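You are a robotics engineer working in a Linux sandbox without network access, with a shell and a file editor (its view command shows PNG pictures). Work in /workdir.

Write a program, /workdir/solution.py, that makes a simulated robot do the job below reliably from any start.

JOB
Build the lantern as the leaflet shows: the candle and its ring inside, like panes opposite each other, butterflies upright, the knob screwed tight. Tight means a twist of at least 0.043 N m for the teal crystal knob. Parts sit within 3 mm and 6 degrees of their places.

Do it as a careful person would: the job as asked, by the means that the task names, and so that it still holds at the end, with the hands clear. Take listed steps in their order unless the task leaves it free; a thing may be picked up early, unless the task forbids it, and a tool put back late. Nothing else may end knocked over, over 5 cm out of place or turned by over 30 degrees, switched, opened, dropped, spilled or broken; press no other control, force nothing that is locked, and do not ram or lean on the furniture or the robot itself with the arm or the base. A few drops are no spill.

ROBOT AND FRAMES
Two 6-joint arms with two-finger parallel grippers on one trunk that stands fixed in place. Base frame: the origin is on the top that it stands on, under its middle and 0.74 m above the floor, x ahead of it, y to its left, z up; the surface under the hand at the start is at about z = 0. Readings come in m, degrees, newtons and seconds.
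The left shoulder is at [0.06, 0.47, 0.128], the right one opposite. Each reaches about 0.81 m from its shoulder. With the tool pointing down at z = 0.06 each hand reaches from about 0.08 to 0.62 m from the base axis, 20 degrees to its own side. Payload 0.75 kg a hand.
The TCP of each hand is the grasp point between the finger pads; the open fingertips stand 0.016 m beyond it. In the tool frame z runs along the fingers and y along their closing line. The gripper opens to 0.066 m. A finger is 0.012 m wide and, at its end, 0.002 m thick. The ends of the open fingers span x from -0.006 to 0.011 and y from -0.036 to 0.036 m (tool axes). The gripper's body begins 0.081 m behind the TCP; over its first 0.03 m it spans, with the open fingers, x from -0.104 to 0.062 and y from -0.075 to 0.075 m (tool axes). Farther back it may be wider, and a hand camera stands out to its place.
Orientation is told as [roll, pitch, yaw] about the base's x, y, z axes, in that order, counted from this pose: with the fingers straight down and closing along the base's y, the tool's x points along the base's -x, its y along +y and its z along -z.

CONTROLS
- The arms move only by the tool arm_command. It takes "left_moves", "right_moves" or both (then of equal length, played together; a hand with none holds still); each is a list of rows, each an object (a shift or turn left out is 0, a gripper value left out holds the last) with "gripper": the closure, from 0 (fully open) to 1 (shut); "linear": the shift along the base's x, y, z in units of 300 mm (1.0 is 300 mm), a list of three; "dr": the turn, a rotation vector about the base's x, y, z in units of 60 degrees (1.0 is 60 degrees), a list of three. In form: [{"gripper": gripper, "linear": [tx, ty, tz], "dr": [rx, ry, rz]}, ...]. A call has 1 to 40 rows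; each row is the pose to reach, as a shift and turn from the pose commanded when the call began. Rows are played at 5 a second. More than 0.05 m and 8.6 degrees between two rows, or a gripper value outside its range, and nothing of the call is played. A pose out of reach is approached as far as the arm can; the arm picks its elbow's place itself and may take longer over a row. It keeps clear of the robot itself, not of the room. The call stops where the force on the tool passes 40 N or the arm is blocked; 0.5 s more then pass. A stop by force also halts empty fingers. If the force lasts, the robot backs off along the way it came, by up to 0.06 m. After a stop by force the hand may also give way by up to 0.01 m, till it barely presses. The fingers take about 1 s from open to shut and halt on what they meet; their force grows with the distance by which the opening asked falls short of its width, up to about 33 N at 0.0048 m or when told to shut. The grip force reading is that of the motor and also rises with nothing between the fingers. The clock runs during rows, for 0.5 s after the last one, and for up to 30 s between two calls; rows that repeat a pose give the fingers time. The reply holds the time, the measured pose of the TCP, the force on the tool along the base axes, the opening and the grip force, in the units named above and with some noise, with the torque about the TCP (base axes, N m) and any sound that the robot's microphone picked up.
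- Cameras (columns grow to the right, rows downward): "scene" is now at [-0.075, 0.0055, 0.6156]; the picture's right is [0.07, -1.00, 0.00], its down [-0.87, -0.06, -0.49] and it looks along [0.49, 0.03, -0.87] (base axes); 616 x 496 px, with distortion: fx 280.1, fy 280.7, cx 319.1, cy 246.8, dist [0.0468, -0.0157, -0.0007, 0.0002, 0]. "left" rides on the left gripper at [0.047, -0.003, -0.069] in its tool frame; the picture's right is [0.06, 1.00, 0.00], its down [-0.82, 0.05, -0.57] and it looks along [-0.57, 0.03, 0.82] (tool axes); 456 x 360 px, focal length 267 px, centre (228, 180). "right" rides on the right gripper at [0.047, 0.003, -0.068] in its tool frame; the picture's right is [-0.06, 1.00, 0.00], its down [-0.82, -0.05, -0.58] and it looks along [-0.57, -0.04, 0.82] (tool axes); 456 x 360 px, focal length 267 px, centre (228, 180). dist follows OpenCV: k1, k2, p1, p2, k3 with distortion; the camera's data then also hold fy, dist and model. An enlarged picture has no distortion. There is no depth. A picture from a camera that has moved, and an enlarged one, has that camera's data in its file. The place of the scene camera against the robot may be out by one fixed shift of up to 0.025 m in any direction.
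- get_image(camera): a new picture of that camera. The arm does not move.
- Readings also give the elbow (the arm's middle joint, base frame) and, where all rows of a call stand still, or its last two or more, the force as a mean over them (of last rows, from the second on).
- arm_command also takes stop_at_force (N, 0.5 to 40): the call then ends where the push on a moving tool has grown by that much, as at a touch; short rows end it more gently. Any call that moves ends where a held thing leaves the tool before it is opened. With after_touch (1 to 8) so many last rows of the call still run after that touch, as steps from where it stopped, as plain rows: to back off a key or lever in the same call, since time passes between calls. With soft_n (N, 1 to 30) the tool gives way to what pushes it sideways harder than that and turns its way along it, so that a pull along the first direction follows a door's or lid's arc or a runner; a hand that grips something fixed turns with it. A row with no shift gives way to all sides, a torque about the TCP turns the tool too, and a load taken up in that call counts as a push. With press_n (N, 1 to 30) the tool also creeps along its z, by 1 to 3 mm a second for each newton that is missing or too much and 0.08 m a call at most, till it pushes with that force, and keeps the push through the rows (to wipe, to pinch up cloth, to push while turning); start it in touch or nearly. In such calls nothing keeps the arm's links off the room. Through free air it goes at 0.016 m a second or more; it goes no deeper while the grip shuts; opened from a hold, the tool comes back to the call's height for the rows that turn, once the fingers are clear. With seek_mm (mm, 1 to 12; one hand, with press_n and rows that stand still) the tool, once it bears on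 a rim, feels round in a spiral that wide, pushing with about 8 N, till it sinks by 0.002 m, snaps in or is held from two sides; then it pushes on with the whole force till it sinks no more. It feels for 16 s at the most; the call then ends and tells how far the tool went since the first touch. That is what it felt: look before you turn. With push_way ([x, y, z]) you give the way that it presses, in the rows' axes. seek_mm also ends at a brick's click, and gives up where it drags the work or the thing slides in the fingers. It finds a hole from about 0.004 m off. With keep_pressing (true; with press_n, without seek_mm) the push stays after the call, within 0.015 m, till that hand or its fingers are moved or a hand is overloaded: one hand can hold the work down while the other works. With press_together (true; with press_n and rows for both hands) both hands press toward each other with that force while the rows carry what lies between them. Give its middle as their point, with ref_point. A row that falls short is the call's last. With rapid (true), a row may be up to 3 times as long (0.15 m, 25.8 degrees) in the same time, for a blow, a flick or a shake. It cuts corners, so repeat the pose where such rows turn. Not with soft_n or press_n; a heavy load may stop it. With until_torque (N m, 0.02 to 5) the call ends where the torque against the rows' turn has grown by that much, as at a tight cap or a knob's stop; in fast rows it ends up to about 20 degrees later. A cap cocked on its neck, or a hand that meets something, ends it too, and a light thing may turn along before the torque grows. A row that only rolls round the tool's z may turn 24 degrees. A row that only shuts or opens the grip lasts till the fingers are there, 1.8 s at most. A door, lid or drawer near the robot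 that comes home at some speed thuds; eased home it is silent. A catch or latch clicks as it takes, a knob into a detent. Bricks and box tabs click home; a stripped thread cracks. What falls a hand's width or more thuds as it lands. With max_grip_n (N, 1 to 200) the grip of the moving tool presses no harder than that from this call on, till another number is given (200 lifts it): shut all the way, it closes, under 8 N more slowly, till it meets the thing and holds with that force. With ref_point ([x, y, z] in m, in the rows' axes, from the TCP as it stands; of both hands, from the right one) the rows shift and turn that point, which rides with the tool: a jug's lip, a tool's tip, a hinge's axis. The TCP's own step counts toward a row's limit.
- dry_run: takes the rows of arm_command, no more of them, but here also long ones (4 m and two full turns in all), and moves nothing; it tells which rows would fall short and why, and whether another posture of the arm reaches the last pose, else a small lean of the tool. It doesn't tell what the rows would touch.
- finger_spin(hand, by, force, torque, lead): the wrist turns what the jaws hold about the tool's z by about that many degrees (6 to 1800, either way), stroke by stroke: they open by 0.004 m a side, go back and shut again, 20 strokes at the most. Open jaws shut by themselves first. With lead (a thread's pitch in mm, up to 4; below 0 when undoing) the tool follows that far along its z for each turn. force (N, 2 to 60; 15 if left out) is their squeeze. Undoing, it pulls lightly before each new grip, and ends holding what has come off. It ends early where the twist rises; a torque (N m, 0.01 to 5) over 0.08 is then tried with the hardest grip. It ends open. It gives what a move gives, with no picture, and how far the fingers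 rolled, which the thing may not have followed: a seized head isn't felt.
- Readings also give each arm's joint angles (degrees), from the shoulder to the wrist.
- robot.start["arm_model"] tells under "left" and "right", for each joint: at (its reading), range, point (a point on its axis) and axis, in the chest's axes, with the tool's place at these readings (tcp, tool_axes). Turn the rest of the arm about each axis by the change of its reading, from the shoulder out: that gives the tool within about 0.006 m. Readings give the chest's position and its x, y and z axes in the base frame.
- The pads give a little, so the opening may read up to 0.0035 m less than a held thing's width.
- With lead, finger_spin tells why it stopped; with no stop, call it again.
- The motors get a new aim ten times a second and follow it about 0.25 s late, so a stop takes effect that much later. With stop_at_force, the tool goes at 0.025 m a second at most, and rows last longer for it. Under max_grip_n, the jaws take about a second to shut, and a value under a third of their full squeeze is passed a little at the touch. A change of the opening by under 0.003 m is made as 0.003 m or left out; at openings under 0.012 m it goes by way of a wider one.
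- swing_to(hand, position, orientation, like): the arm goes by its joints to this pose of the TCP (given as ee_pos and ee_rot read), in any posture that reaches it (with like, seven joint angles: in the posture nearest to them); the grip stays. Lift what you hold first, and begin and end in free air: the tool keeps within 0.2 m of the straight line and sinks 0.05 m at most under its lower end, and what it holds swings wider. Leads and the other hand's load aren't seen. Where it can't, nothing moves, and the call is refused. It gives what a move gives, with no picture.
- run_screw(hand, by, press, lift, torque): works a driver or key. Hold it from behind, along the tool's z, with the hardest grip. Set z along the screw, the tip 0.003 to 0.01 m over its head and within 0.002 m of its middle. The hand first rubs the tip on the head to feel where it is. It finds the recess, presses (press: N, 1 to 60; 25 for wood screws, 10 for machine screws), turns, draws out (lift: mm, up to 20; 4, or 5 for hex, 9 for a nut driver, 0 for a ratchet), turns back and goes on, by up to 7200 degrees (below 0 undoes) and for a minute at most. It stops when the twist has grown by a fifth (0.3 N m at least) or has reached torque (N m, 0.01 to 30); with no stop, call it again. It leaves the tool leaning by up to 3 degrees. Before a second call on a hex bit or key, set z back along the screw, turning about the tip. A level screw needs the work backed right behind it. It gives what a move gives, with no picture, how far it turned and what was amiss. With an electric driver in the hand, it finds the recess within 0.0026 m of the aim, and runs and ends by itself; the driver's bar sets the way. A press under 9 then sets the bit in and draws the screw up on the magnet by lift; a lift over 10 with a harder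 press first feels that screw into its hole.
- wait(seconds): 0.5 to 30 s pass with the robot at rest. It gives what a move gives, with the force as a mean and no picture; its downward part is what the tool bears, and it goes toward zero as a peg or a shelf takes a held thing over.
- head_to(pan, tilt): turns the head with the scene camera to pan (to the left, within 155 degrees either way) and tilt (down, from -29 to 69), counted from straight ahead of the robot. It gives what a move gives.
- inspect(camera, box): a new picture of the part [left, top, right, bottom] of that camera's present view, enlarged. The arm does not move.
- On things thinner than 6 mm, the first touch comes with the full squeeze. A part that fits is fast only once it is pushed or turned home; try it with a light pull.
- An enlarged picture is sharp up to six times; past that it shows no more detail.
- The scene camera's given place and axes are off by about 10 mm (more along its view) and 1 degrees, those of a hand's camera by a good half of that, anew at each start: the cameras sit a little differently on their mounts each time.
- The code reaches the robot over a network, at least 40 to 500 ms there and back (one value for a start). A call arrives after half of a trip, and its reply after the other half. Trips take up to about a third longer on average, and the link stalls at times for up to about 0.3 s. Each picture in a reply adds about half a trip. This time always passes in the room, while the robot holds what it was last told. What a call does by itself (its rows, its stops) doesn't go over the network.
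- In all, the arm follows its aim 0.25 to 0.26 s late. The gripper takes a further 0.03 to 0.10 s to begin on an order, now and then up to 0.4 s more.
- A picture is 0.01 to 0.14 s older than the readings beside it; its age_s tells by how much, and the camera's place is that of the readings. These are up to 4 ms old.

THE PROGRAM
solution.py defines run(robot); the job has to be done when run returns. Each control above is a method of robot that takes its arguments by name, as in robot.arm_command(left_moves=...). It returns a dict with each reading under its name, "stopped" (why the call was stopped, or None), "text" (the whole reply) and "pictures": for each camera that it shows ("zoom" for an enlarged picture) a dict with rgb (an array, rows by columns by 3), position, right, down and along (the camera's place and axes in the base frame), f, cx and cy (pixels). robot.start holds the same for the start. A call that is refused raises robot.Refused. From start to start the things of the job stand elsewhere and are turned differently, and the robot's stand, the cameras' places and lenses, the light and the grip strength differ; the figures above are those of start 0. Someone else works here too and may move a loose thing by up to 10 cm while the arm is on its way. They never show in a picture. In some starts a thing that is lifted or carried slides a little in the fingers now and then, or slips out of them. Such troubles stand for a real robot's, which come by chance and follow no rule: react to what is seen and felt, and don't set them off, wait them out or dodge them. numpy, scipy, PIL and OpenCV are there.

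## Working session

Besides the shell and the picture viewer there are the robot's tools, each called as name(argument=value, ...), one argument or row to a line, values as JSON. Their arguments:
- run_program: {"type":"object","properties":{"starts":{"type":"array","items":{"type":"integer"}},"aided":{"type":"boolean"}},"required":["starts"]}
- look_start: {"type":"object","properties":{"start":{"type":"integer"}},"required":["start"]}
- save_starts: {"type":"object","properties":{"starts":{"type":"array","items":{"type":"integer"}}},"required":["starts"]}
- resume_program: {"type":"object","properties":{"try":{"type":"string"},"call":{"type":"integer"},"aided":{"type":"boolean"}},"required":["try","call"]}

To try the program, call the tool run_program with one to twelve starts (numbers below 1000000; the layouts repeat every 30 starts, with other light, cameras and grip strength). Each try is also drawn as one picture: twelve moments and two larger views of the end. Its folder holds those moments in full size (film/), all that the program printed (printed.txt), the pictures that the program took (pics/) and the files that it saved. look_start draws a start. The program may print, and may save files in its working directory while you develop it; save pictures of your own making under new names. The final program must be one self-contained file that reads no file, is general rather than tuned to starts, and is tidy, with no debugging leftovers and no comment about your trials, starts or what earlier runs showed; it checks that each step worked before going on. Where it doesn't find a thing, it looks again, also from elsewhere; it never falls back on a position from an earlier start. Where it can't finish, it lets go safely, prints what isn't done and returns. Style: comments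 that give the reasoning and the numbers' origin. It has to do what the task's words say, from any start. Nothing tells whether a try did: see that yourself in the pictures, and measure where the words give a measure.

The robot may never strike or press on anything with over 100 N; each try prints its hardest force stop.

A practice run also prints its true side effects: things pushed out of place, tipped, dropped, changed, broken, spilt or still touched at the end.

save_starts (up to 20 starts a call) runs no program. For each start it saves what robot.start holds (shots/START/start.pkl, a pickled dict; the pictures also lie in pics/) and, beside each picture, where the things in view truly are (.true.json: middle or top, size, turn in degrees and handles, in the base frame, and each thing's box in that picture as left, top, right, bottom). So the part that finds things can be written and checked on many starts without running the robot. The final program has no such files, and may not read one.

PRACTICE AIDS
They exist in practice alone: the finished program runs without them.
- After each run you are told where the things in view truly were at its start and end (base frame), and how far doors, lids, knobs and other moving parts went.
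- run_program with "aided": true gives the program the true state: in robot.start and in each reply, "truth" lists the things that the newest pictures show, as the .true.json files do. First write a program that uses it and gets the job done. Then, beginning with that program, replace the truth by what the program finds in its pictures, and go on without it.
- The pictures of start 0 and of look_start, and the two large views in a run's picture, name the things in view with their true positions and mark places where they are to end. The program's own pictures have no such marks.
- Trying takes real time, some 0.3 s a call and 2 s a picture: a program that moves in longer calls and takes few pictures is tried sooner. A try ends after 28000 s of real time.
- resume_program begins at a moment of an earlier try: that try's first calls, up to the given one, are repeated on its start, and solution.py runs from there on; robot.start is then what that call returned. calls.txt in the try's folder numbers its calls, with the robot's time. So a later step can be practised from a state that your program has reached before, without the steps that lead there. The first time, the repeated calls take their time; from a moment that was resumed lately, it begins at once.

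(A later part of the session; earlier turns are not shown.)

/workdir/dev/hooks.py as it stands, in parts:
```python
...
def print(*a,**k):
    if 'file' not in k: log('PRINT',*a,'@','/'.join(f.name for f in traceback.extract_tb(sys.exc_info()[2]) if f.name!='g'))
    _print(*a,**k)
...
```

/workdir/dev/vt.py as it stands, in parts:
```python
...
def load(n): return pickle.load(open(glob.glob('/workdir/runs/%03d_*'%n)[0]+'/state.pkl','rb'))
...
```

```bash
cd /workdir && python - <<'E'
import pickle,glob,numpy as np
np.set_printoptions(precision=2,suppress=True,linewidth=170)
o=pickle.load(open(sorted(glob.glob('runs/*/o.pkl'))[-1],'rb'))
for n in dict.fromkeys(x[0] for x in o):
    L=np.array([x[1] for x in o if x[0]==n]); E=np.array([x[2] for x in o if x[0]==n])
    print(n,L.mean(0)[[1,2,4]],L.std(0),E.std(0))
    if n in('hold','tiny','fast'): print('  z',E[:14,2].round(1))
E
```

```text
hold [ 1.03 -1.12  1.29] [0.   0.   0.01 0.   0.01 0.  ] [0.   0.   0.03]
  z [-4.8 -4.8 -4.8 -4.8 -4.8 -4.8 -4.9]
fast [ 1.27 -0.32  0.61] [0.02 0.03 0.18 0.02 0.08 0.05] [0.23 0.46 1.19]
  z [-12.9 -13.5 -11.4 -11.6 -11.9 -11.3 -10.  -13.  -11.6 -12.1 -12.3 -11.5 -10.5 -11.5]
slow [ 1.35 -0.33  0.69] [0.07 0.14 0.12 0.04 0.08 0.09] [0.59 0.45 1.49]
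norest [ 1.51 -0.21  0.64] [0.02 0.04 0.15 0.04 0.12 0.09] [0.24 0.49 1.03]
tiny [ 1.49 -0.48  0.74] [0.06 0.04 0.23 0.06 0.15 0.12] [0.47 0.43 1.41]
  z [-12.  -11.4 -12.9 -12.6 -11.7 -12.8 -12.9 -13.5 -13.8 -14.6 -14.5 -14.2 -14.7 -13.1]
big [ 1.44 -0.31  0.69] [0.03 0.19 0.26 0.03 0.12 0.07] [0.65 0.99 1.48]
```

```bash
cd /workdir && ls && wc -l src/*.py dev/*.py && cat mk.sh && cat src/a_geom.py src/b_shapes.py
```

```text
bak
dev
exp
mk.sh
pics
runs
shots
solution.py
src
start0
view
   186 src/a_geom.py
   105 src/b_shapes.py
   169 src/c_vision.py
   259 src/d_arm.py
   206 src/e_bench.py
   284 src/f_find.py
   106 src/g_plan.py
   204 src/h_hands.py
   161 src/i_job.py
    34 dev/basefit0.py
    62 dev/cal0.py
    60 dev/ctl0.py
    31 dev/dbg.py
     9 dev/ed.py
    50 dev/hooks.py
    16 dev/jt.py
    96 dev/lib0.py
   191 dev/lib1.py
   251 dev/lib2.py
    18 dev/meas.py
    13 dev/mont.py
    17 dev/plot.py
    10 dev/sh.py
     8 dev/sh2.py
     7 dev/sv.py
    22 dev/t_cache.py
    35 dev/t_model.py
    36 dev/t_plan.py
    29 dev/t_survey.py
    58 dev/vt.py
  2733 total
#!/bin/bash
cd /workdir; cat "$@" > solution.py
"""Builds the butterfly lantern in the leaflet's order: base, candle, ring, posts, panes, roof, knob.

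The parts fit within about 1.5 mm, while the arms' readings are off by ten times that. So the arms
first calibrate themselves on pictures of the lantern's base. Things are then found by matching the
edges of their known shapes in the hand cameras' pictures, and each part is measured again in the
hand, by the other hand's camera, before and while it goes in.

Lengths are in metres and angles in radians; a pose is a 4 x 4 matrix in the base frame.
"""
import collections
import contextlib
import itertools

import cv2
import numpy as np
from scipy.optimize import least_squares
from scipy.spatial import ConvexHull
from scipy.spatial.transform import Rotation

MM = 0.001
DEG = np.pi / 180
X, Y, Z = 0, 1, 2
UP = np.array([0.0, 0.0, 1.0])


class Trouble(Exception):
    """A step did not go as planned; the caller looks again and tries anew."""


class NoWay(Trouble):
    """No plan was found, so nothing has moved."""


# ---------------------------------------------------------------------------------------- poses

def shift(x=0.0, y=0.0, z=0.0):
    pose = np.eye(4)
    pose[:3, 3] = x, y, z
    return pose


def turn(axis, angle):
    i, j = (axis + 1) % 3, (axis + 2) % 3
    pose = np.eye(4)
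    pose[i, i] = pose[j, j] = np.cos(angle)
    pose[j, i] = np.sin(angle)
    pose[i, j] = -pose[j, i]
    return pose


def motion(six):
    """The pose given by a shift and a rotation vector."""
    pose = shift(*six[:3])
    pose[:3, :3] = cv2.Rodrigues(np.array(six[3:], float))[0]
    return pose


def inverse(pose):
    result = shift(*(-pose[:3, 3] @ pose[:3, :3]))
    result[:3, :3] = pose[:3, :3].T
    return result


def apply(pose, points):
    return np.asarray(points) @ pose[:3, :3].T + pose[:3, 3]


def raised(pose, height):
    return shift(z=height) @ pose


def heading(pose):
    return np.arctan2(pose[Y, X], pose[X, X])


def unit(vector):
    return vector / np.linalg.norm(vector)


def angle_between(a, b):
    return np.arctan2(np.linalg.norm(np.cross(a, b)), np.dot(a, b))


def difference(start, end):
    """The shift and the rotation vector, in base axes, that lead from one pose to another."""
    rotation = Rotation.from_matrix(end[:3, :3] @ start[:3, :3].T)
    return np.r_[end[:3, 3] - start[:3, 3], rotation.as_rotvec()]


def apart(start, end):
    """The distance and the angle between two poses."""
    return np.linalg.norm(difference(start, end).reshape(2, 3), axis=1)


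def straight(start, end, length, angle=7 * DEG):
    """Evenly spaced poses after start up to end, at most that length and angle apart."""
    count = int(max(apart(start, end) / (length, angle))) + 1
    origin, whole = shift(*start[:3, 3]), difference(start, end)
    return [origin @ motion(whole * k / count) @ inverse(origin) @ start for k in range(1, count + 1)]


def pointing(yaw, tilt):
    """The tool's attitude: fingers down, leaning by tilt so that they point towards yaw."""
    return turn(Z, yaw) @ turn(Y, np.pi - tilt)


# --------------------------------------------------------------------------------------- solids

def points_along(a, b, spacing):
    count = int(np.linalg.norm(b - a) / spacing) + 1
    return a + (np.arange(count)[:, None] + 0.5) / count * (b - a)


class Solid:
    """A convex body, as points along its edges and the planes of its faces (outside is positive)."""

    def __init__(self, points, planes, corners=(), edges=()):
        self.points, self.planes, self.corners, self.edges = points, planes, corners, edges
        self.low, self.high = points.min(0), points.max(0)

    def at(self, pose):
        return Solid(apply(pose, self.points), self.planes @ inverse(pose))

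    def distance(self, points):
        """How far outside the points are at least."""
        return (self.planes[:, :3] @ points.T + self.planes[:, 3:]).max(0)

    def entry(self, eye, rays):
        """The multiple of each ray at which it enters the body; infinite where it misses."""
        rate = self.planes[:, :3] @ rays.T + 1e-12
        at = -(self.planes[:, :3] @ eye + self.planes[:, 3])[:, None] / rate
        first = np.where(rate < 0, at, -np.inf).max(0)
        last = np.where(rate > 0, at, np.inf).min(0)
        return np.where((first < last) & (first > 0), first, np.inf)


def hull(*outlines, spacing=8 * MM):
    """The solid that just encloses the outlines; its edges hold both ends and both faces' normals."""
    corners = np.vstack(outlines)
    shell = ConvexHull(corners)
    edges = []
    for face, neighbours in enumerate(shell.neighbors):
        for k, other in enumerate(neighbours):
            normals = shell.equations[[face, other], :3]
            if other > face and normals[0] @ normals[1] < 0.9999:
                edges.append((*corners[np.delete(shell.simplices[face], k)], *normals))
    points = np.vstack([corners] + [points_along(a, b, spacing) for a, b, _, _ in edges])
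    return Solid(points, np.unique(shell.equations.round(7), axis=0), corners, edges)


def oblong(length, width, z, x=0, y=0):
    """A level rectangle, given in mm."""
    signs = (1, 1), (-1, 1), (-1, -1), (1, -1)
    return np.array([(x + i * length / 2, y + j * width / 2, z) for i, j in signs]) * MM


def square(width, z, x=0, y=0):
    return oblong(width, width, z, x, y)


def circle(width, z, sides=32):
    """A level regular polygon, given in mm across its flats."""
    angles = (np.arange(sides) + 0.5) * 2 * np.pi / sides
    radius = width / 2 / np.cos(np.pi / sides)
    return np.c_[radius * np.cos(angles), radius * np.sin(angles), np.full(sides, z)] * MM


def block(length, width, low, high, x=0, y=0, **options):
    return hull(oblong(length, width, low, x, y), oblong(length, width, high, x, y), **options)


def rod(width, low, high, sides=32, **options):
    return hull(circle(width, low, sides), circle(width, high, sides), **options)


def gap(these, those, enough=30 * MM):
    """The clearance between two groups of solids, up to `enough`; negative where they overlap."""
    if not these or not those:
        return enough
    low, high = np.array([b.low for b in those]), np.array([b.high for b in those])
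    for a in these:
        boxes_apart = np.maximum(low - a.high, a.low - high).max(1)
        for k in np.flatnonzero(boxes_apart < enough):
            b = those[k]
            enough = min(enough, max(boxes_apart[k], min(a.distance(b.points).min(), b.distance(a.points).min())))
    return enough


# ------------------------------------------------------------------------------------- the kit

class Shape:
    """What a kind of thing looks like. Its origin is the middle of its foot, its z its upright axis.

    marks are outlines on its faces (holes, rims, prints), anticlockwise from outside. Edges lower than
    seen_above are too ragged or too shaded to go by. folds is how many turns about z leave it
    unchanged. colour is a test that the pixels of the swatch points pass.
    """

    def __init__(self, name, solids, marks=(), seen_above=-1.0, folds=4, spacing=4 * MM, colour=None, swatch=None):
        self.name, self.solids, self.marks, self.folds = name, solids, marks, folds
        self.colour, self.swatch = colour, swatch
        self.height = max(solid.high[Z] for solid in solids)
        self.radius = max(np.linalg.norm(solid.points - self.middle(), axis=1).max() for solid in solids)
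        edges = [edge for solid in solids for edge in solid.edges if np.linalg.norm(edge[1] - edge[0]) > 1.2 * MM]
        for mark in marks:
            facing = unit(np.cross(mark, np.roll(mark, -1, 0)).sum(0))
            edges += [(a, b, facing, facing) for a, b in zip(mark, np.roll(mark, -1, 0))]
        samples = np.array([(point, unit(b - a), one, other) for a, b, one, other in edges
                            for point in points_along(a, b, spacing) if point[Z] > seen_above])
        self.points, self.tangents, self.normals = samples[:, 0], samples[:, 1], samples[:, 2:]
        # Facets that meet at under 15 degrees stand for a round face, which shows only its contour.
        agreement = (self.normals[:, 0] * self.normals[:, 1]).sum(1)
        self.smooth = (agreement > np.cos(15 * DEG)) & (agreement < 0.9999)

    def middle(self, pose=np.eye(4)):
        return apply(pose, (0, 0, self.height / 2))

    def at(self, pose):
        return [solid.at(pose) for solid in self.solids]

    def twins(self, pose):
        """All the poses in which it is just as in this one."""
        return [pose @ turn(Z, 2 * np.pi * k / self.folds) for k in range(self.folds)]

    def edges(self, pose, eye):
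        """The edge points that show from the eye, and the edges' directions there."""
        eye = apply(inverse(pose), eye)
        front = np.einsum('ijk,ik->ij', self.normals, eye - self.points) > 0
        shown = np.flatnonzero(front.any(1) & ~(self.smooth & front.all(1)))
        if len(self.solids) > 1:
            for solid in self.solids:
                shown = shown[solid.entry(eye, self.points[shown] - eye) > 0.995]
        return apply(pose, self.points[shown]), self.tangents[shown] @ pose[:3, :3].T


def assembly(parts, seen_above):
    """One shape for several that move as one, given with their poses in its axes."""
    solids = [hull(apply(pose, solid.corners)) for shape, pose in parts for solid in shape.solids]
    return Shape('lantern', solids, [apply(pose, mark) for shape, pose in parts for mark in shape.marks], seen_above)


def teal(rgb):
    """Red is a third of green and blue in the teal glass, nine tenths in the green board."""
    return rgb[..., 0] + 10.0 < 0.7 * rgb[..., 1:].min(-1)


def pale(rgb):
    """Blue is nine tenths of red in the cream wax, two thirds in wood."""
    return rgb.min(-1) > np.maximum(0.78 * rgb.max(-1), 105)


def lying(shape, axis_height, axis=Y):
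    """The pose of a shape on its side, with its middle over the origin."""
    return shift(z=axis_height * MM) @ turn(axis, np.pi / 2) @ shift(z=-shape.height / 2)


# Sizes in mm, measured on close-up pictures of the kit. 24 folds stand for a round thing.
CORNERS = [(x, y) for x in (44, -44) for y in (44, -44)]
SLOTS = -72, -24, 24, 72
BASE = Shape('base', [block(114, 114, 0, 20), rod(48, 20, 26)],
             [square(10.5, 20, x, y) for x, y in CORNERS] + [circle(42, 26)], seen_above=19.5 * MM)
CANDLE = Shape('candle', [rod(38, 0, 52), hull(circle(3.5, 56), circle(9, 62), circle(1, 73))], folds=24,
               spacing=2 * MM, colour=pale, swatch=circle(20, 46, 8))
RING = Shape('ring', [rod(48, 0, 12)], [circle(40, 12)], seen_above=11.5 * MM, folds=24)
POST = Shape('post', [block(9.3, 9.3, 0, 13), block(16, 16, 13, 120),
                      hull(square(6.3, 120), square(6.3, 124), square(2, 129.5))],
             [square(4, 120, x, y) for x in (6, -6) for y in (6, -6)])
PANE = Shape('teal pane', [block(78, 3, 0, 104)], folds=2,
             swatch=np.mgrid[-30:31:10, :1, 86:99:6].reshape(3, -1).T * MM)
WING = MM * np.array([(x, -1.6, z) for x, z in (
    (28.3, 74.7), (22, 74.8), (14, 71.6), (8.3, 67.2), (1.2, 58.8), (1, 43.8), (6, 37.7), (13, 39.2), (15.5, 36.1),
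    (18.6, 37.6), (18.7, 40.2), (15.9, 43.1), (16.7, 48), (15.2, 52.3), (21.2, 55), (23.5, 57.8), (25.2, 64),
    (25.5, 70.2))])
BUTTERFLY = Shape('butterfly pane', PANE.solids, [wing * (face, face, 1) for face in (1, -1)
                                                  for wing in (WING, WING[::-1] * (-1, 1, 1))], folds=2)
ROOF = Shape('roof', [block(114, 114, 0, 6), hull(square(75, 6), square(32, 25)), block(32, 32, 25, 39.5),
                      rod(5.5, 39.5, 50, sides=4)], [square(7.6, 6, x, y) for x, y in CORNERS], seen_above=5.5 * MM)
KNOB = Shape('knob', [rod(20, 0, 12), hull(circle(14, 12, 8), circle(27, 18.5, 8), circle(27, 28.5, 8),
                                           circle(14, 34, 8))], folds=8, colour=teal, swatch=circle(10, 25, 8))
# The project board with its two racks; its x points away from the robot.
POST_SLOTS = [(50 + x, 125) for x in SLOTS]
PANE_SLOTS = [(50 + x, -155) for x in SLOTS]
BOARD = Shape('board', [block(320, 640, 0, 8, spacing=20 * MM), block(190, 50, 8, 30, 50, 125),
                        block(190, 100, 8, 32, 50, -155)], seen_above=7.5 * MM, folds=1, spacing=10 * MM)
BOARD_TOP = 8 * MM

# The ways in which each thing can rest on a level top, the likelier first.
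UPRIGHT = np.eye(4)
ATTITUDES = {BASE: [UPRIGHT], CANDLE: [UPRIGHT, lying(CANDLE, 19)], RING: [UPRIGHT], POST: [lying(POST, 8)],
             PANE: [lying(PANE, 1.5, X)], BUTTERFLY: [lying(PANE, 1.5, X)], ROOF: [UPRIGHT],
             KNOB: [lying(KNOB, 13.5), UPRIGHT]}
```

```bash
cd /workdir && cat src/d_arm.py
```

```text
# ----------------------------------------------------------------------------------------- arms

# Links, from robot.start["arm_model"]. The elbow sits 59.55 mm ahead of the upper arm's axis.
UPPER_ARM, UPPER_BEND = np.hypot(0.05955, 0.3), np.arctan2(0.05955, 0.3)
FOREARM, WRIST_TO_TCP = 0.3, 0.1998
# Waist, shoulder, elbow, forearm roll, wrist pitch, wrist roll. Narrower than the joints' ranges: a
# stretched arm reads nearly the 40 N that stop a call, and a straight wrist is a singularity.
LOWEST = np.array([-110, -45, 38, -150, 14, -170]) * DEG
HIGHEST = np.array([110, 66, 160, 150, 122, 170]) * DEG
FULLY_OPEN = 66 * MM
# The joints' stiffness in N m a radian, as usual for this make of arm; it gives the 0.56 N/mm measured at the tool.
STIFFNESS = np.array([43, 265, 227, 10, 37, 10])

# The hand in tool axes (mm), from pictures of one hand by the other. All but the fingers, which
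# have to work close to things, are drawn 5 mm too large.
FINGERS = {side: hull(*(oblong(width, thickness, z, y=side * (inside + thickness / 2))
                        for width, thickness, z, inside in ((12, 2, 16, 0), (58, 24, -25, 1),
                                                            (50, 29, -42, 2), (46, 27, -80, 3))), spacing=6 * MM)
           for side in (1, -1)}
HAND = [block(68, 160, -108, -75, x=-1), block(40, 30, -99, -65, x=47), block(90, 58, -143, -87, x=-78),
        block(70, 50, -135, -100, x=-11), rod(90, -230, -125, sides=8, spacing=15 * MM)]
FOREARM_LINK = rod(70, -30, 330, sides=6, spacing=20 * MM)

# How wrong the readings may be, as spreads: six joint offsets, the sag of shoulder and elbow under
# their load, the pose of the arm's foot and that of the camera on the hand.
ERROR_SPREAD = np.r_[[1.5 * DEG] * 6, [2 * DEG] * 2, [7 * MM] * 3, [0.7 * DEG] * 3, [5 * MM] * 3, [0.5 * DEG] * 3]


def weight_on(joints):
    """The arm's weight about the shoulder and the elbow, in kg m, by rough link masses."""
    _, shoulder, elbow, roll, pitch, _ = joints
    slope = shoulder + elbow
    hand = np.sin(slope) * np.cos(pitch) + np.cos(slope) * np.sin(pitch) * np.cos(roll)
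    about_elbow = 1.3 * FOREARM * np.sin(slope) + 0.08 * hand
    return np.array([about_elbow + 2.2 * UPPER_ARM * np.sin(shoulder + UPPER_BEND), about_elbow])


class Arm:
    """One arm with its gripper and camera. Poses going in and out are true ones, not readings."""

    def __init__(self, robot, side, readings):
        self.robot, self.side, self.readings = robot, side, readings
        self.sign = 1 if side == 'left' else -1
        self.shoulder = shift(0.06, 0.47 * self.sign, 0.128)
        self.rest = shift(0.27, 0.34 * self.sign, 0.28) @ pointing(-30 * DEG * self.sign, 0)
        self.commanded = self.read_pose()
        picture = readings['pictures'][side]
        self.mount = inverse(self.commanded) @ read_camera(picture)
        self.focal_length, self.picture_size = picture['f'], np.array(picture['rgb'].shape[1::-1])
        self.errors = np.zeros(len(ERROR_SPREAD))
        self.learnt_lag = np.zeros((2, 6))  # for each joint, when rising and when falling
        self.load = None  # the thing in the hand
        self.in_hand = None  # its pose in tool axes

    def reading(self, name):
        return self.readings[f'{self.side}_{name}']

    def read_pose(self):
        pose = shift(*self.reading('ee_pos'))
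        pose[:3, :3] = Rotation.from_euler('xyz', self.reading('ee_rot'), degrees=True).as_matrix()
        return pose @ pointing(0, 0)

    def elbow_at(self, joints):
        return self.shoulder @ turn(Z, joints[0]) @ turn(Y, joints[1]) @ shift(0.05955, 0, 0.3) @ turn(Y, joints[2])

    def forward(self, joints):
        """The tool's pose on a flawless arm."""
        return (self.elbow_at(joints) @ shift(z=FOREARM) @ turn(Z, joints[3]) @ turn(Y, joints[4])
                @ turn(Z, joints[5]) @ shift(z=WRIST_TO_TCP))

    def backward(self, pose):
        """The joints of a flawless arm, elbow up; a pose out of reach gives a straight arm."""
        x, y, z = apply(pose, (0, 0, -WRIST_TO_TCP)) - self.shoulder[:3, 3]
        cosine = (x * x + y * y + z * z - UPPER_ARM ** 2 - FOREARM ** 2) / (2 * UPPER_ARM * FOREARM)
        bend = np.arccos(np.clip(cosine, -1, 1))
        waist, elbow = np.arctan2(y, x), bend + UPPER_BEND
        shoulder = (np.arctan2(np.hypot(x, y), z) - UPPER_BEND
                    - np.arctan2(FOREARM * np.sin(bend), UPPER_ARM + FOREARM * np.cos(bend)))
        wrist = turn(Y, -shoulder - elbow) @ turn(Z, -waist) @ pose
        return np.array([waist, shoulder, elbow, np.arctan2(wrist[Y, Z], wrist[X, Z]),
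                         np.arccos(np.clip(wrist[Z, Z], -1, 1)), np.arctan2(wrist[Z, Y], -wrist[Z, X])])

    @property
    def joints(self):
        """The joint readings, worked back from the tool's pose, which is read more finely."""
        return self.backward(self.read_pose())

    def misreading(self, joints):
        return self.errors[:6] + np.r_[0, self.errors[6:8] * weight_on(joints), 0, 0, 0]

    def tool_at(self, joints):
        foot = self.shoulder @ motion(self.errors[8:14]) @ inverse(self.shoulder)
        return foot @ self.forward(joints + self.misreading(joints))

    def joints_for(self, tool):
        true = self.backward(self.shoulder @ inverse(self.shoulder @ motion(self.errors[8:14])) @ tool)
        return true - self.misreading(true - self.misreading(true))

    @property
    def tool(self):
        return self.tool_at(self.joints)

    @property
    def held(self):
        """The pose of the load."""
        return self.tool @ self.in_hand

    def camera_on(self, tool):
        return tool @ self.mount @ motion(self.errors[14:])

    @staticmethod
    def allows(joints, grace=0.0):
        """Within limits, and not leaning out to the wall, which it meets 130 mm beside its shoulder."""
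        leans_out = -0.3 * np.sin(joints[1]) * abs(np.sin(joints[0]))
        return bool(((joints > LOWEST - grace) & (joints < HIGHEST + grace)).all()
                    and leans_out < 90 * MM + 0.1 * grace)

    def reaches(self, tool):
        return self.allows(self.joints_for(tool))

    def bearing(self, point):
        """The yaw at which the arm faces a point."""
        return np.arctan2(point[Y] - self.shoulder[Y, 3], point[X] - self.shoulder[X, 3])

    def solids(self, joints=None, opening=None, loaded=False):
        """Fingers, hand and forearm in that posture (or as they are), with the load if asked."""
        joints = self.joints if joints is None else joints
        opening = self.reading('opening') if opening is None else opening
        tool = self.tool_at(joints)
        solids = [finger.at(tool @ shift(y=side * opening / 2)) for side, finger in FINGERS.items()]
        solids += [solid.at(tool) for solid in HAND] + [FOREARM_LINK.at(self.elbow_at(joints))]
        # A load may have slid down in the fingers by 2 cm unnoticed.
        return solids + [solid for slid in (0, -20 * MM) if loaded and self.load
                         for solid in self.load.shape.at(raised(tool @ self.in_hand, slid))]

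    def take_note(self, reply):
        self.readings.update(reply)
        if reply['stopped']:
            self.commanded = self.read_pose()
        return reply['stopped']

    def start(self):
        """Rows count from the commanded pose, which no reading tells; a swing makes it known."""
        self.commanded = shift(-20 * MM, 30 * MM * self.sign, 15 * MM) @ self.read_pose()
        angles = Rotation.from_matrix((self.commanded @ pointing(0, 0))[:3, :3]).as_euler('xyz', degrees=True)
        self.take_note(self.robot.swing_to(hand=self.side, position=self.commanded[:3, 3].tolist(),
                                           orientation=angles.tolist()))

    def play(self, poses, opening=None, **options):
        """Commands these poses in turn. Returns why the arm stopped short, or None."""
        rows = []
        for pose in poses:
            rows += straight(rows[-1] if rows else self.commanded, pose, 48 * MM, 8.4 * DEG)
        # Twenty rows turn by less than half a circle, so their rotation vectors stay unambiguous.
        for first in range(0, len(rows), 20):
            steps = [difference(self.commanded, pose) for pose in rows[first:first + 20]]
            grip = {} if opening is None else {'gripper': float(np.clip(1 - opening / FULLY_OPEN, 0, 1))}
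            moves = [dict(linear=(step[:3] / 0.3).tolist(), dr=(step[3:] / (60 * DEG)).tolist(), **grip)
                     for step in steps]
            reply = self.robot.arm_command(**{f'{self.side}_moves': moves}, **options)
            self.commanded = rows[first:first + 20][-1]
            if self.take_note(reply):
                return reply['stopped']
        return None

    def lag(self, joints, way):
        """How far each joint comes to rest above its command, having moved that way (1 up, -1 down).

        Friction holds a joint short of its command. At the shoulder it cancels the arm's weight on
        the way forward and adds to it on the way back, by as much as 20 mm at the tool.
        """
        rising = np.array([-0.22, 0, -0.25, -0.3, -0.4, -0.3]) * DEG
        falling = np.array([0.22, 0.9 + 2.2 * weight_on(joints)[0], 0.9, 0.3, 0.4, 0.3]) * DEG
        return (1 + way) / 2 * (rising + self.learnt_lag[0]) + (1 - way) / 2 * (falling + self.learnt_lag[1])

    def follow(self, postures, free=True, opening=None):
        """Moves through these joint readings. A move that ends in free air refines the lags."""
        ways = np.clip(np.diff([self.joints, *postures], axis=0) / (0.08 * DEG), -1, 1)
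        poses = [self.forward(joints - self.lag(joints, way)) for joints, way in zip(postures, ways)]
        stopped = self.play(poses + poses[-1:] * 3, opening)  # the arm creeps on for another 0.6 s
        if stopped:
            raise Trouble(f'the {self.side} arm {stopped}')
        if free:
            miss = np.clip(self.joints - postures[-1], -0.8 * DEG, 0.8 * DEG)
            self.learnt_lag += 0.6 * miss * np.clip([1 + ways[-1], 1 - ways[-1]], 0, 1)

    def line(self, goal, pace=20 * MM, **options):
        """Moves the tool straight to a pose, by `pace` in each row."""
        postures = [self.joints_for(tool) for tool in straight(self.tool, goal, pace)]
        if not all(self.allows(joints, 8 * DEG) for joints in postures):
            raise Trouble(f'the {self.side} arm cannot go there in a straight line')
        self.follow(postures, **options)

    def line_up(self, goal, back, within, tip=np.eye(4)):
        """Comes up to 4 mm short of a goal from the side `back`, until a tip (in tool axes) is in line.

        Only a run-up from the same side leaves the joints' friction as it will be for the rest of
        the way. Tells whether nothing held the tool back.
        """
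        for attempt in range(8):
            for short in (10 * MM, 4 * MM):
                self.line(shift(*(short * back)) @ goal, 10 * MM)
            miss = difference(goal @ tip, self.tool @ tip)[:3]
            if miss @ back > 9 * MM and attempt:
                return False
            if miss @ back < 7 * MM and np.linalg.norm(np.cross(miss, back)) < within + 0.1 * MM * attempt:
                break
        return True

    def press(self, force):
        """Pushes straight down for a moment. Merely aiming lower would also push sideways, by two fifths."""
        aim, joints = self.commanded, self.backward(self.commanded)
        levers = np.array([self.forward(joints + nudge)[Z, 3] - aim[Z, 3] for nudge in 1e-4 * np.eye(6)]) / 1e-4
        stopped = self.play([self.forward(joints - force * levers / STIFFNESS)] * 4 + [aim] * 2)
        if stopped:
            raise Trouble(f'the {self.side} arm {stopped}')

    def grip(self, opening, force=200):
        """Opens or shuts the fingers, and returns the opening they came to."""
        stopped = self.play([self.commanded], opening, max_grip_n=force)
        if stopped:
            raise Trouble(f'the {self.side} gripper {stopped}')
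        return self.reading('opening')

    def roll(self, angle, pitch=0.0, **options):
        """Rolls the hand clockwise about the fingers' axis, advancing by `pitch` in a turn."""
        steps = np.linspace(0, angle, int(abs(angle) / (8 * DEG)) + 2)[1:]
        return self.play([self.commanded @ turn(Z, step) @ shift(z=pitch * step / (2 * np.pi)) for step in steps],
                         **options)

    def twist(self, angle):
        """Follows a thread of 1 mm pitch. Returns the angle at which it met a firm stop, or None.

        The stop is set at nearly twice the 0.043 N m that count as tight.
        """
        aim, before = self.commanded, self.joints[5]
        stopped = self.roll(angle, 1 * MM, until_torque=0.08)
        if not stopped:
            return None
        if 'torque' not in stopped:
            raise Trouble(f'the {self.side} arm {stopped}')
        turned = self.joints[5] - before
        self.play([aim @ turn(Z, turned)])
        return turned

    def photograph(self, points=None):
        """A picture, enlarged as far as still shows the points."""
        camera, size = self.camera_on(self.tool), self.picture_size
        if points is not None:
            local = apply(inverse(camera), points)
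            pixels = np.clip(size / 2 + self.focal_length * local[:, :2] / np.maximum(local[:, 2:], 10 * MM), 0, size)
            half = size / 2 * max(*np.ptp(pixels, axis=0) / size, 0.2)
            if half[X] < 0.48 * size[X]:
                middle = np.clip((pixels.min(0) + pixels.max(0)) / 2, half, size - half)
                box = np.clip([middle - half, middle + half], 0, size).ravel().tolist()
                return self.robot.inspect(camera=self.side, box=box)['pictures']['zoom']
        return self.robot.get_image(camera=self.side)['pictures'][self.side]
```

```bash
cd /workdir && cat src/e_bench.py
```

```text
# ------------------------------------------------------------------------------------ the bench

TABLE = block(1000, 1400, -50, 0, x=250, spacing=1.0)
MAST = hull(circle(100, 0, 8), circle(100, 90, 8), oblong(200, 100, 700, x=-70), spacing=20 * MM)
FEET = [rod(width, 0, height, sides=8, spacing=20 * MM).at(shift(0.06, y))
        for y in (0.47, -0.47) for width, height in ((215, 25), (145, 160))]
# Until things are found, all below the posts' tips (147 mm) and an uncalibrated arm's error is taken as full.
UNKNOWN = block(1000, 1400, -50, 175, x=250, spacing=1.0)
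# The leaflet leans back by 30 degrees, from just behind the board's far edge. In the board's axes.
LEAFLET = hull(oblong(200, 600, 0, x=262, y=20), oblong(50, 600, 275, x=337, y=20), spacing=20 * MM)
NEAREST_BOARD = shift(0.21)  # a board can lie no nearer than against the mast
TRAVEL_GAP = 15 * MM  # covers how far an arm strays from its path on the move
ABOVE_FINGERS = 14 * DEG  # things are looked at this far above the picture's middle, clear of the fingers


class Thing:
    """Something on the bench. `on` is the board or base that it is fitted to and moves with."""

    def __init__(self, shape):
        self.shape, self.pose, self.on = shape, None, None
        self.lost = True  # not found yet, or no longer at its pose

    @property
    def name(self):
        return self.shape.name

    @property
    def middle(self):
        return self.shape.middle(self.pose)


def around(shape, pose, margin):
    """Points that enclose a thing with a margin."""
    points = np.vstack([solid.points[::3] for solid in shape.at(pose)])
    return np.vstack([points + margin * way for way in np.r_[np.eye(3), -np.eye(3)]])


class Bench:
    """Keeps track of where things are, and moves the arms about without touching them."""

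    def __init__(self, robot):
        readings = dict(robot.start)
        self.arms = [Arm(robot, side, readings) for side in ('left', 'right')]
        self.board, self.base = Thing(BOARD), Thing(BASE)
        self.things = [self.board, self.base]
        self.surveyed = False
        self.chance = np.random.default_rng(0)

    def other(self, arm):
        return self.arms[arm is self.arms[0]]

    def riders(self, thing):
        return [rider for rider in self.things if rider.on is thing]

    def place(self, thing, pose):
        """Notes a new pose, for the thing and all that is fitted to it."""
        for rider in self.riders(thing):
            rider.pose = pose @ inverse(thing.pose) @ rider.pose
        thing.pose, thing.lost = pose, False

    def look_of(self, thing):
        """The shape of a thing together with what is fitted to it."""
        parts = [(part.shape, inverse(thing.pose) @ part.pose) for part in self.riders(thing)]
        return assembly([(thing.shape, np.eye(4)), *parts], 19.5 * MM) if parts else thing.shape

    def solids(self, but=()):
        """The solids of the things at rest."""
        but = [*but, *(arm.load for arm in self.arms)]
        known = [thing for thing in self.things if not thing.lost and thing not in but]
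        return [MAST, *FEET] + [solid for thing in known for solid in thing.shape.at(thing.pose)]

    def leaflet(self):
        return LEAFLET.at(NEAREST_BOARD if self.board.pose is None else self.board.pose)

    def obstacles(self, but=()):
        return self.solids(but) + [self.leaflet(), TABLE if self.surveyed else UNKNOWN]

    # ---- travel

    def route(self, arm, goal, obstacles, opening):
        """Postures that lead to the goal joints with room to spare, by the shortest free detour."""
        def room(joints):
            return gap(arm.solids(joints, opening, loaded=True), obstacles, TRAVEL_GAP)

        def leg(first, last):
            # At the arm's full reach, 4 degrees of waist or shoulder are one row's 48 mm.
            count = int(max(np.abs(last - first) / DEG / (4, 4, 6, 8, 8, 8))) + 1
            return list(np.linspace(first, last, count + 1)[1:])

        def free(first, last):
            key = first.tobytes() + last.tobytes()
            if key not in known:
                # Only near its two ends may the way be as tight as it is there.
                known[key] = all(arm.allows(joints, grace) for joints in leg(first, last)) and all(
                    room(joints) >= min(TRAVEL_GAP, *(tight + 50 * MM * np.abs(joints - end)[:3].max()
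                                                      for end, tight in ends)) for joints in leg(first, last))
            return known[key]

        def near(joints):
            tool = arm.tool_at(joints)
            options = [arm.joints_for(raised(tool, rise * MM) @ shift(z=-back * MM))
                       for rise, back in ((30, 0), (70, 0), (130, 0), (0, 50), (50, 50), (110, 70))]
            options += [joints + np.array([0, -back, fold, 0, 0, 0]) * DEG for back, fold in ((15, 0), (30, 15))]
            return [joints] + [option for option in options if arm.allows(option)]

        start, known = arm.joints, {}
        grace = 4 * DEG if arm.allows(start) else 12 * DEG
        ends = [(joints, room(joints) - 2 * MM) for joints in (start, goal)]
        middles = [arm.joints_for(arm.rest)] + list((start + goal) / 2 + self.chance.normal(
            (0, -15, -5, 0, 0, 0), (15, 10, 15, 15, 20, 30), (8, 6)) * DEG)
        detours = [[]] + [[middle] for middle in middles if arm.allows(middle)]
        ways = [[start, first, *detour, last, goal]
                for first, detour, last in itertools.product(near(start), detours, near(goal))]
        ways.sort(key=lambda way: np.linalg.norm(np.diff(way, axis=0) * (2, 2, 1.5, 1, 1, 0.5), axis=1).sum())
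        for way in ways:
            legs = [(first, last) for first, last in zip(way, way[1:]) if first is not last]
            if all(free(*ends_of_leg) for ends_of_leg in legs):
                return [joints for ends_of_leg in legs for joints in leg(*ends_of_leg)]
        return None

    def travel(self, arm, tool, opening=None):
        """Takes the hand to a pose through free air, first sending the other arm off if need be."""
        other = self.other(arm)
        widest = max(opening or 0, arm.reading('opening'))
        postures = self.route(arm, arm.joints_for(tool), self.obstacles() + other.solids(loaded=True), widest)
        if postures is not None and gap(arm.solids(postures[-1], widest, loaded=True),
                                        other.solids(loaded=True)) > 8 * MM:
            arm.follow(postures, opening=opening)
        elif tool is not arm.rest and not self.resting(other) and not other.load:
            self.send_to_rest(other)
            self.travel(arm, tool, opening)
        else:
            raise NoWay(f'there is no free way for the {arm.side} arm')

    @staticmethod
    def resting(arm):
        return apart(arm.tool, arm.rest)[0] < 40 * MM

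    def send_to_rest(self, arm):
        if not self.resting(arm):
            self.travel(arm, arm.rest)

    def make_room(self, arm, needed):
        """Sends the other arm to rest if it is close to the solids that this one will need."""
        other = self.other(arm)
        if gap(needed, other.solids(loaded=True)) < 25 * MM:
            self.send_to_rest(other)

    # ---- looking

    def viewpoints(self, arm, target, distances, tilts):
        """Tool poses within reach from which the camera sees a point, with the lines of sight."""
        for yaw, tilt, distance in itertools.product(range(-160, 161, 20), tilts, distances):
            attitude = pointing(arm.bearing(target) + yaw * DEG, tilt * DEG)
            camera = arm.camera_on(attitude)
            sight = camera[:3, :3] @ (0, -np.sin(ABOVE_FINGERS), np.cos(ABOVE_FINGERS))
            tool = shift(*(target - distance * sight - camera[:3, 3])) @ attitude
            if arm.reaches(tool):
                yield tool, sight, distance

    def go_and_look(self, arms, target, distances, dislike, keep_off=()):
        """Takes one of the arms to the free viewpoint least disliked, counting the way there too."""
        options = []
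        for arm in arms:
            joints = arm.joints
            for tool, sight, distance in self.viewpoints(arm, target, distances, range(-35, 56, 15)):
                way = np.abs(arm.joints_for(tool) - joints).max()
                options.append((dislike(sight, distance) + 0.15 * way, arm, tool))
        obstacles = self.obstacles() + list(keep_off)
        for _, arm, tool in sorted(options, key=lambda option: option[0]):
            if gap(arm.solids(arm.joints_for(tool), FULLY_OPEN), obstacles) > 20 * MM:
                with contextlib.suppress(NoWay):
                    self.travel(arm, tool, FULLY_OPEN)
                    return arm
        raise Trouble('there is no free place to look from')

    def view(self, arm, points=None):
        return View(arm.photograph(points), arm, [solid for each in self.arms for solid in each.solids()])

    def look_down(self, target, distance, points=None, unlike=()):
        """A view from above with an empty hand; from another side than the views `unlike`."""
        def dislike(sight, away):
            hidden = any(solid.entry(target - away * sight, sight[None])[0] < away - 30 * MM for solid in solids)
            return (np.arccos(-sight[Z]) + 4 * abs(away - distance) + hidden
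                    + 3 * sum(max(35 * DEG - angle_between(sight, target - view.eye), 0) for view in unlike))

        solids = self.solids()
        arm = self.go_and_look([arm for arm in self.arms if not arm.load], target,
                               distance * np.array([0.85, 1, 1.25, 1.6]), dislike)
        sight_line = hull(target + grid(40 * MM, 40 * MM), [arm.camera_on(arm.tool)[:3, 3]], spacing=20 * MM)
        self.make_room(arm, [sight_line])
        return self.view(arm, points)

    def look_across(self, arm, key_points, points, keep_off, unlike=()):
        """A view, from the side and past the other hand, of the key points of its work."""
        def dislike(sight, away):
            eye = target - away * sight
            hidden = np.min([solid.entry(eye, key_points - eye) for solid in solids], axis=0) < 0.97
            return (2 * hidden.mean() + abs(np.arcsin(-sight[Z]) - 25 * DEG) + 3 * away
                    + 2 * sum(max(60 * DEG - angle_between(sight, target - view.eye), 0) for view in unlike))

        target, solids = key_points.mean(0), self.solids() + self.other(arm).solids()
        self.go_and_look([arm], target, (0.22, 0.27, 0.33), dislike, keep_off)
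        return self.view(arm, points)
```

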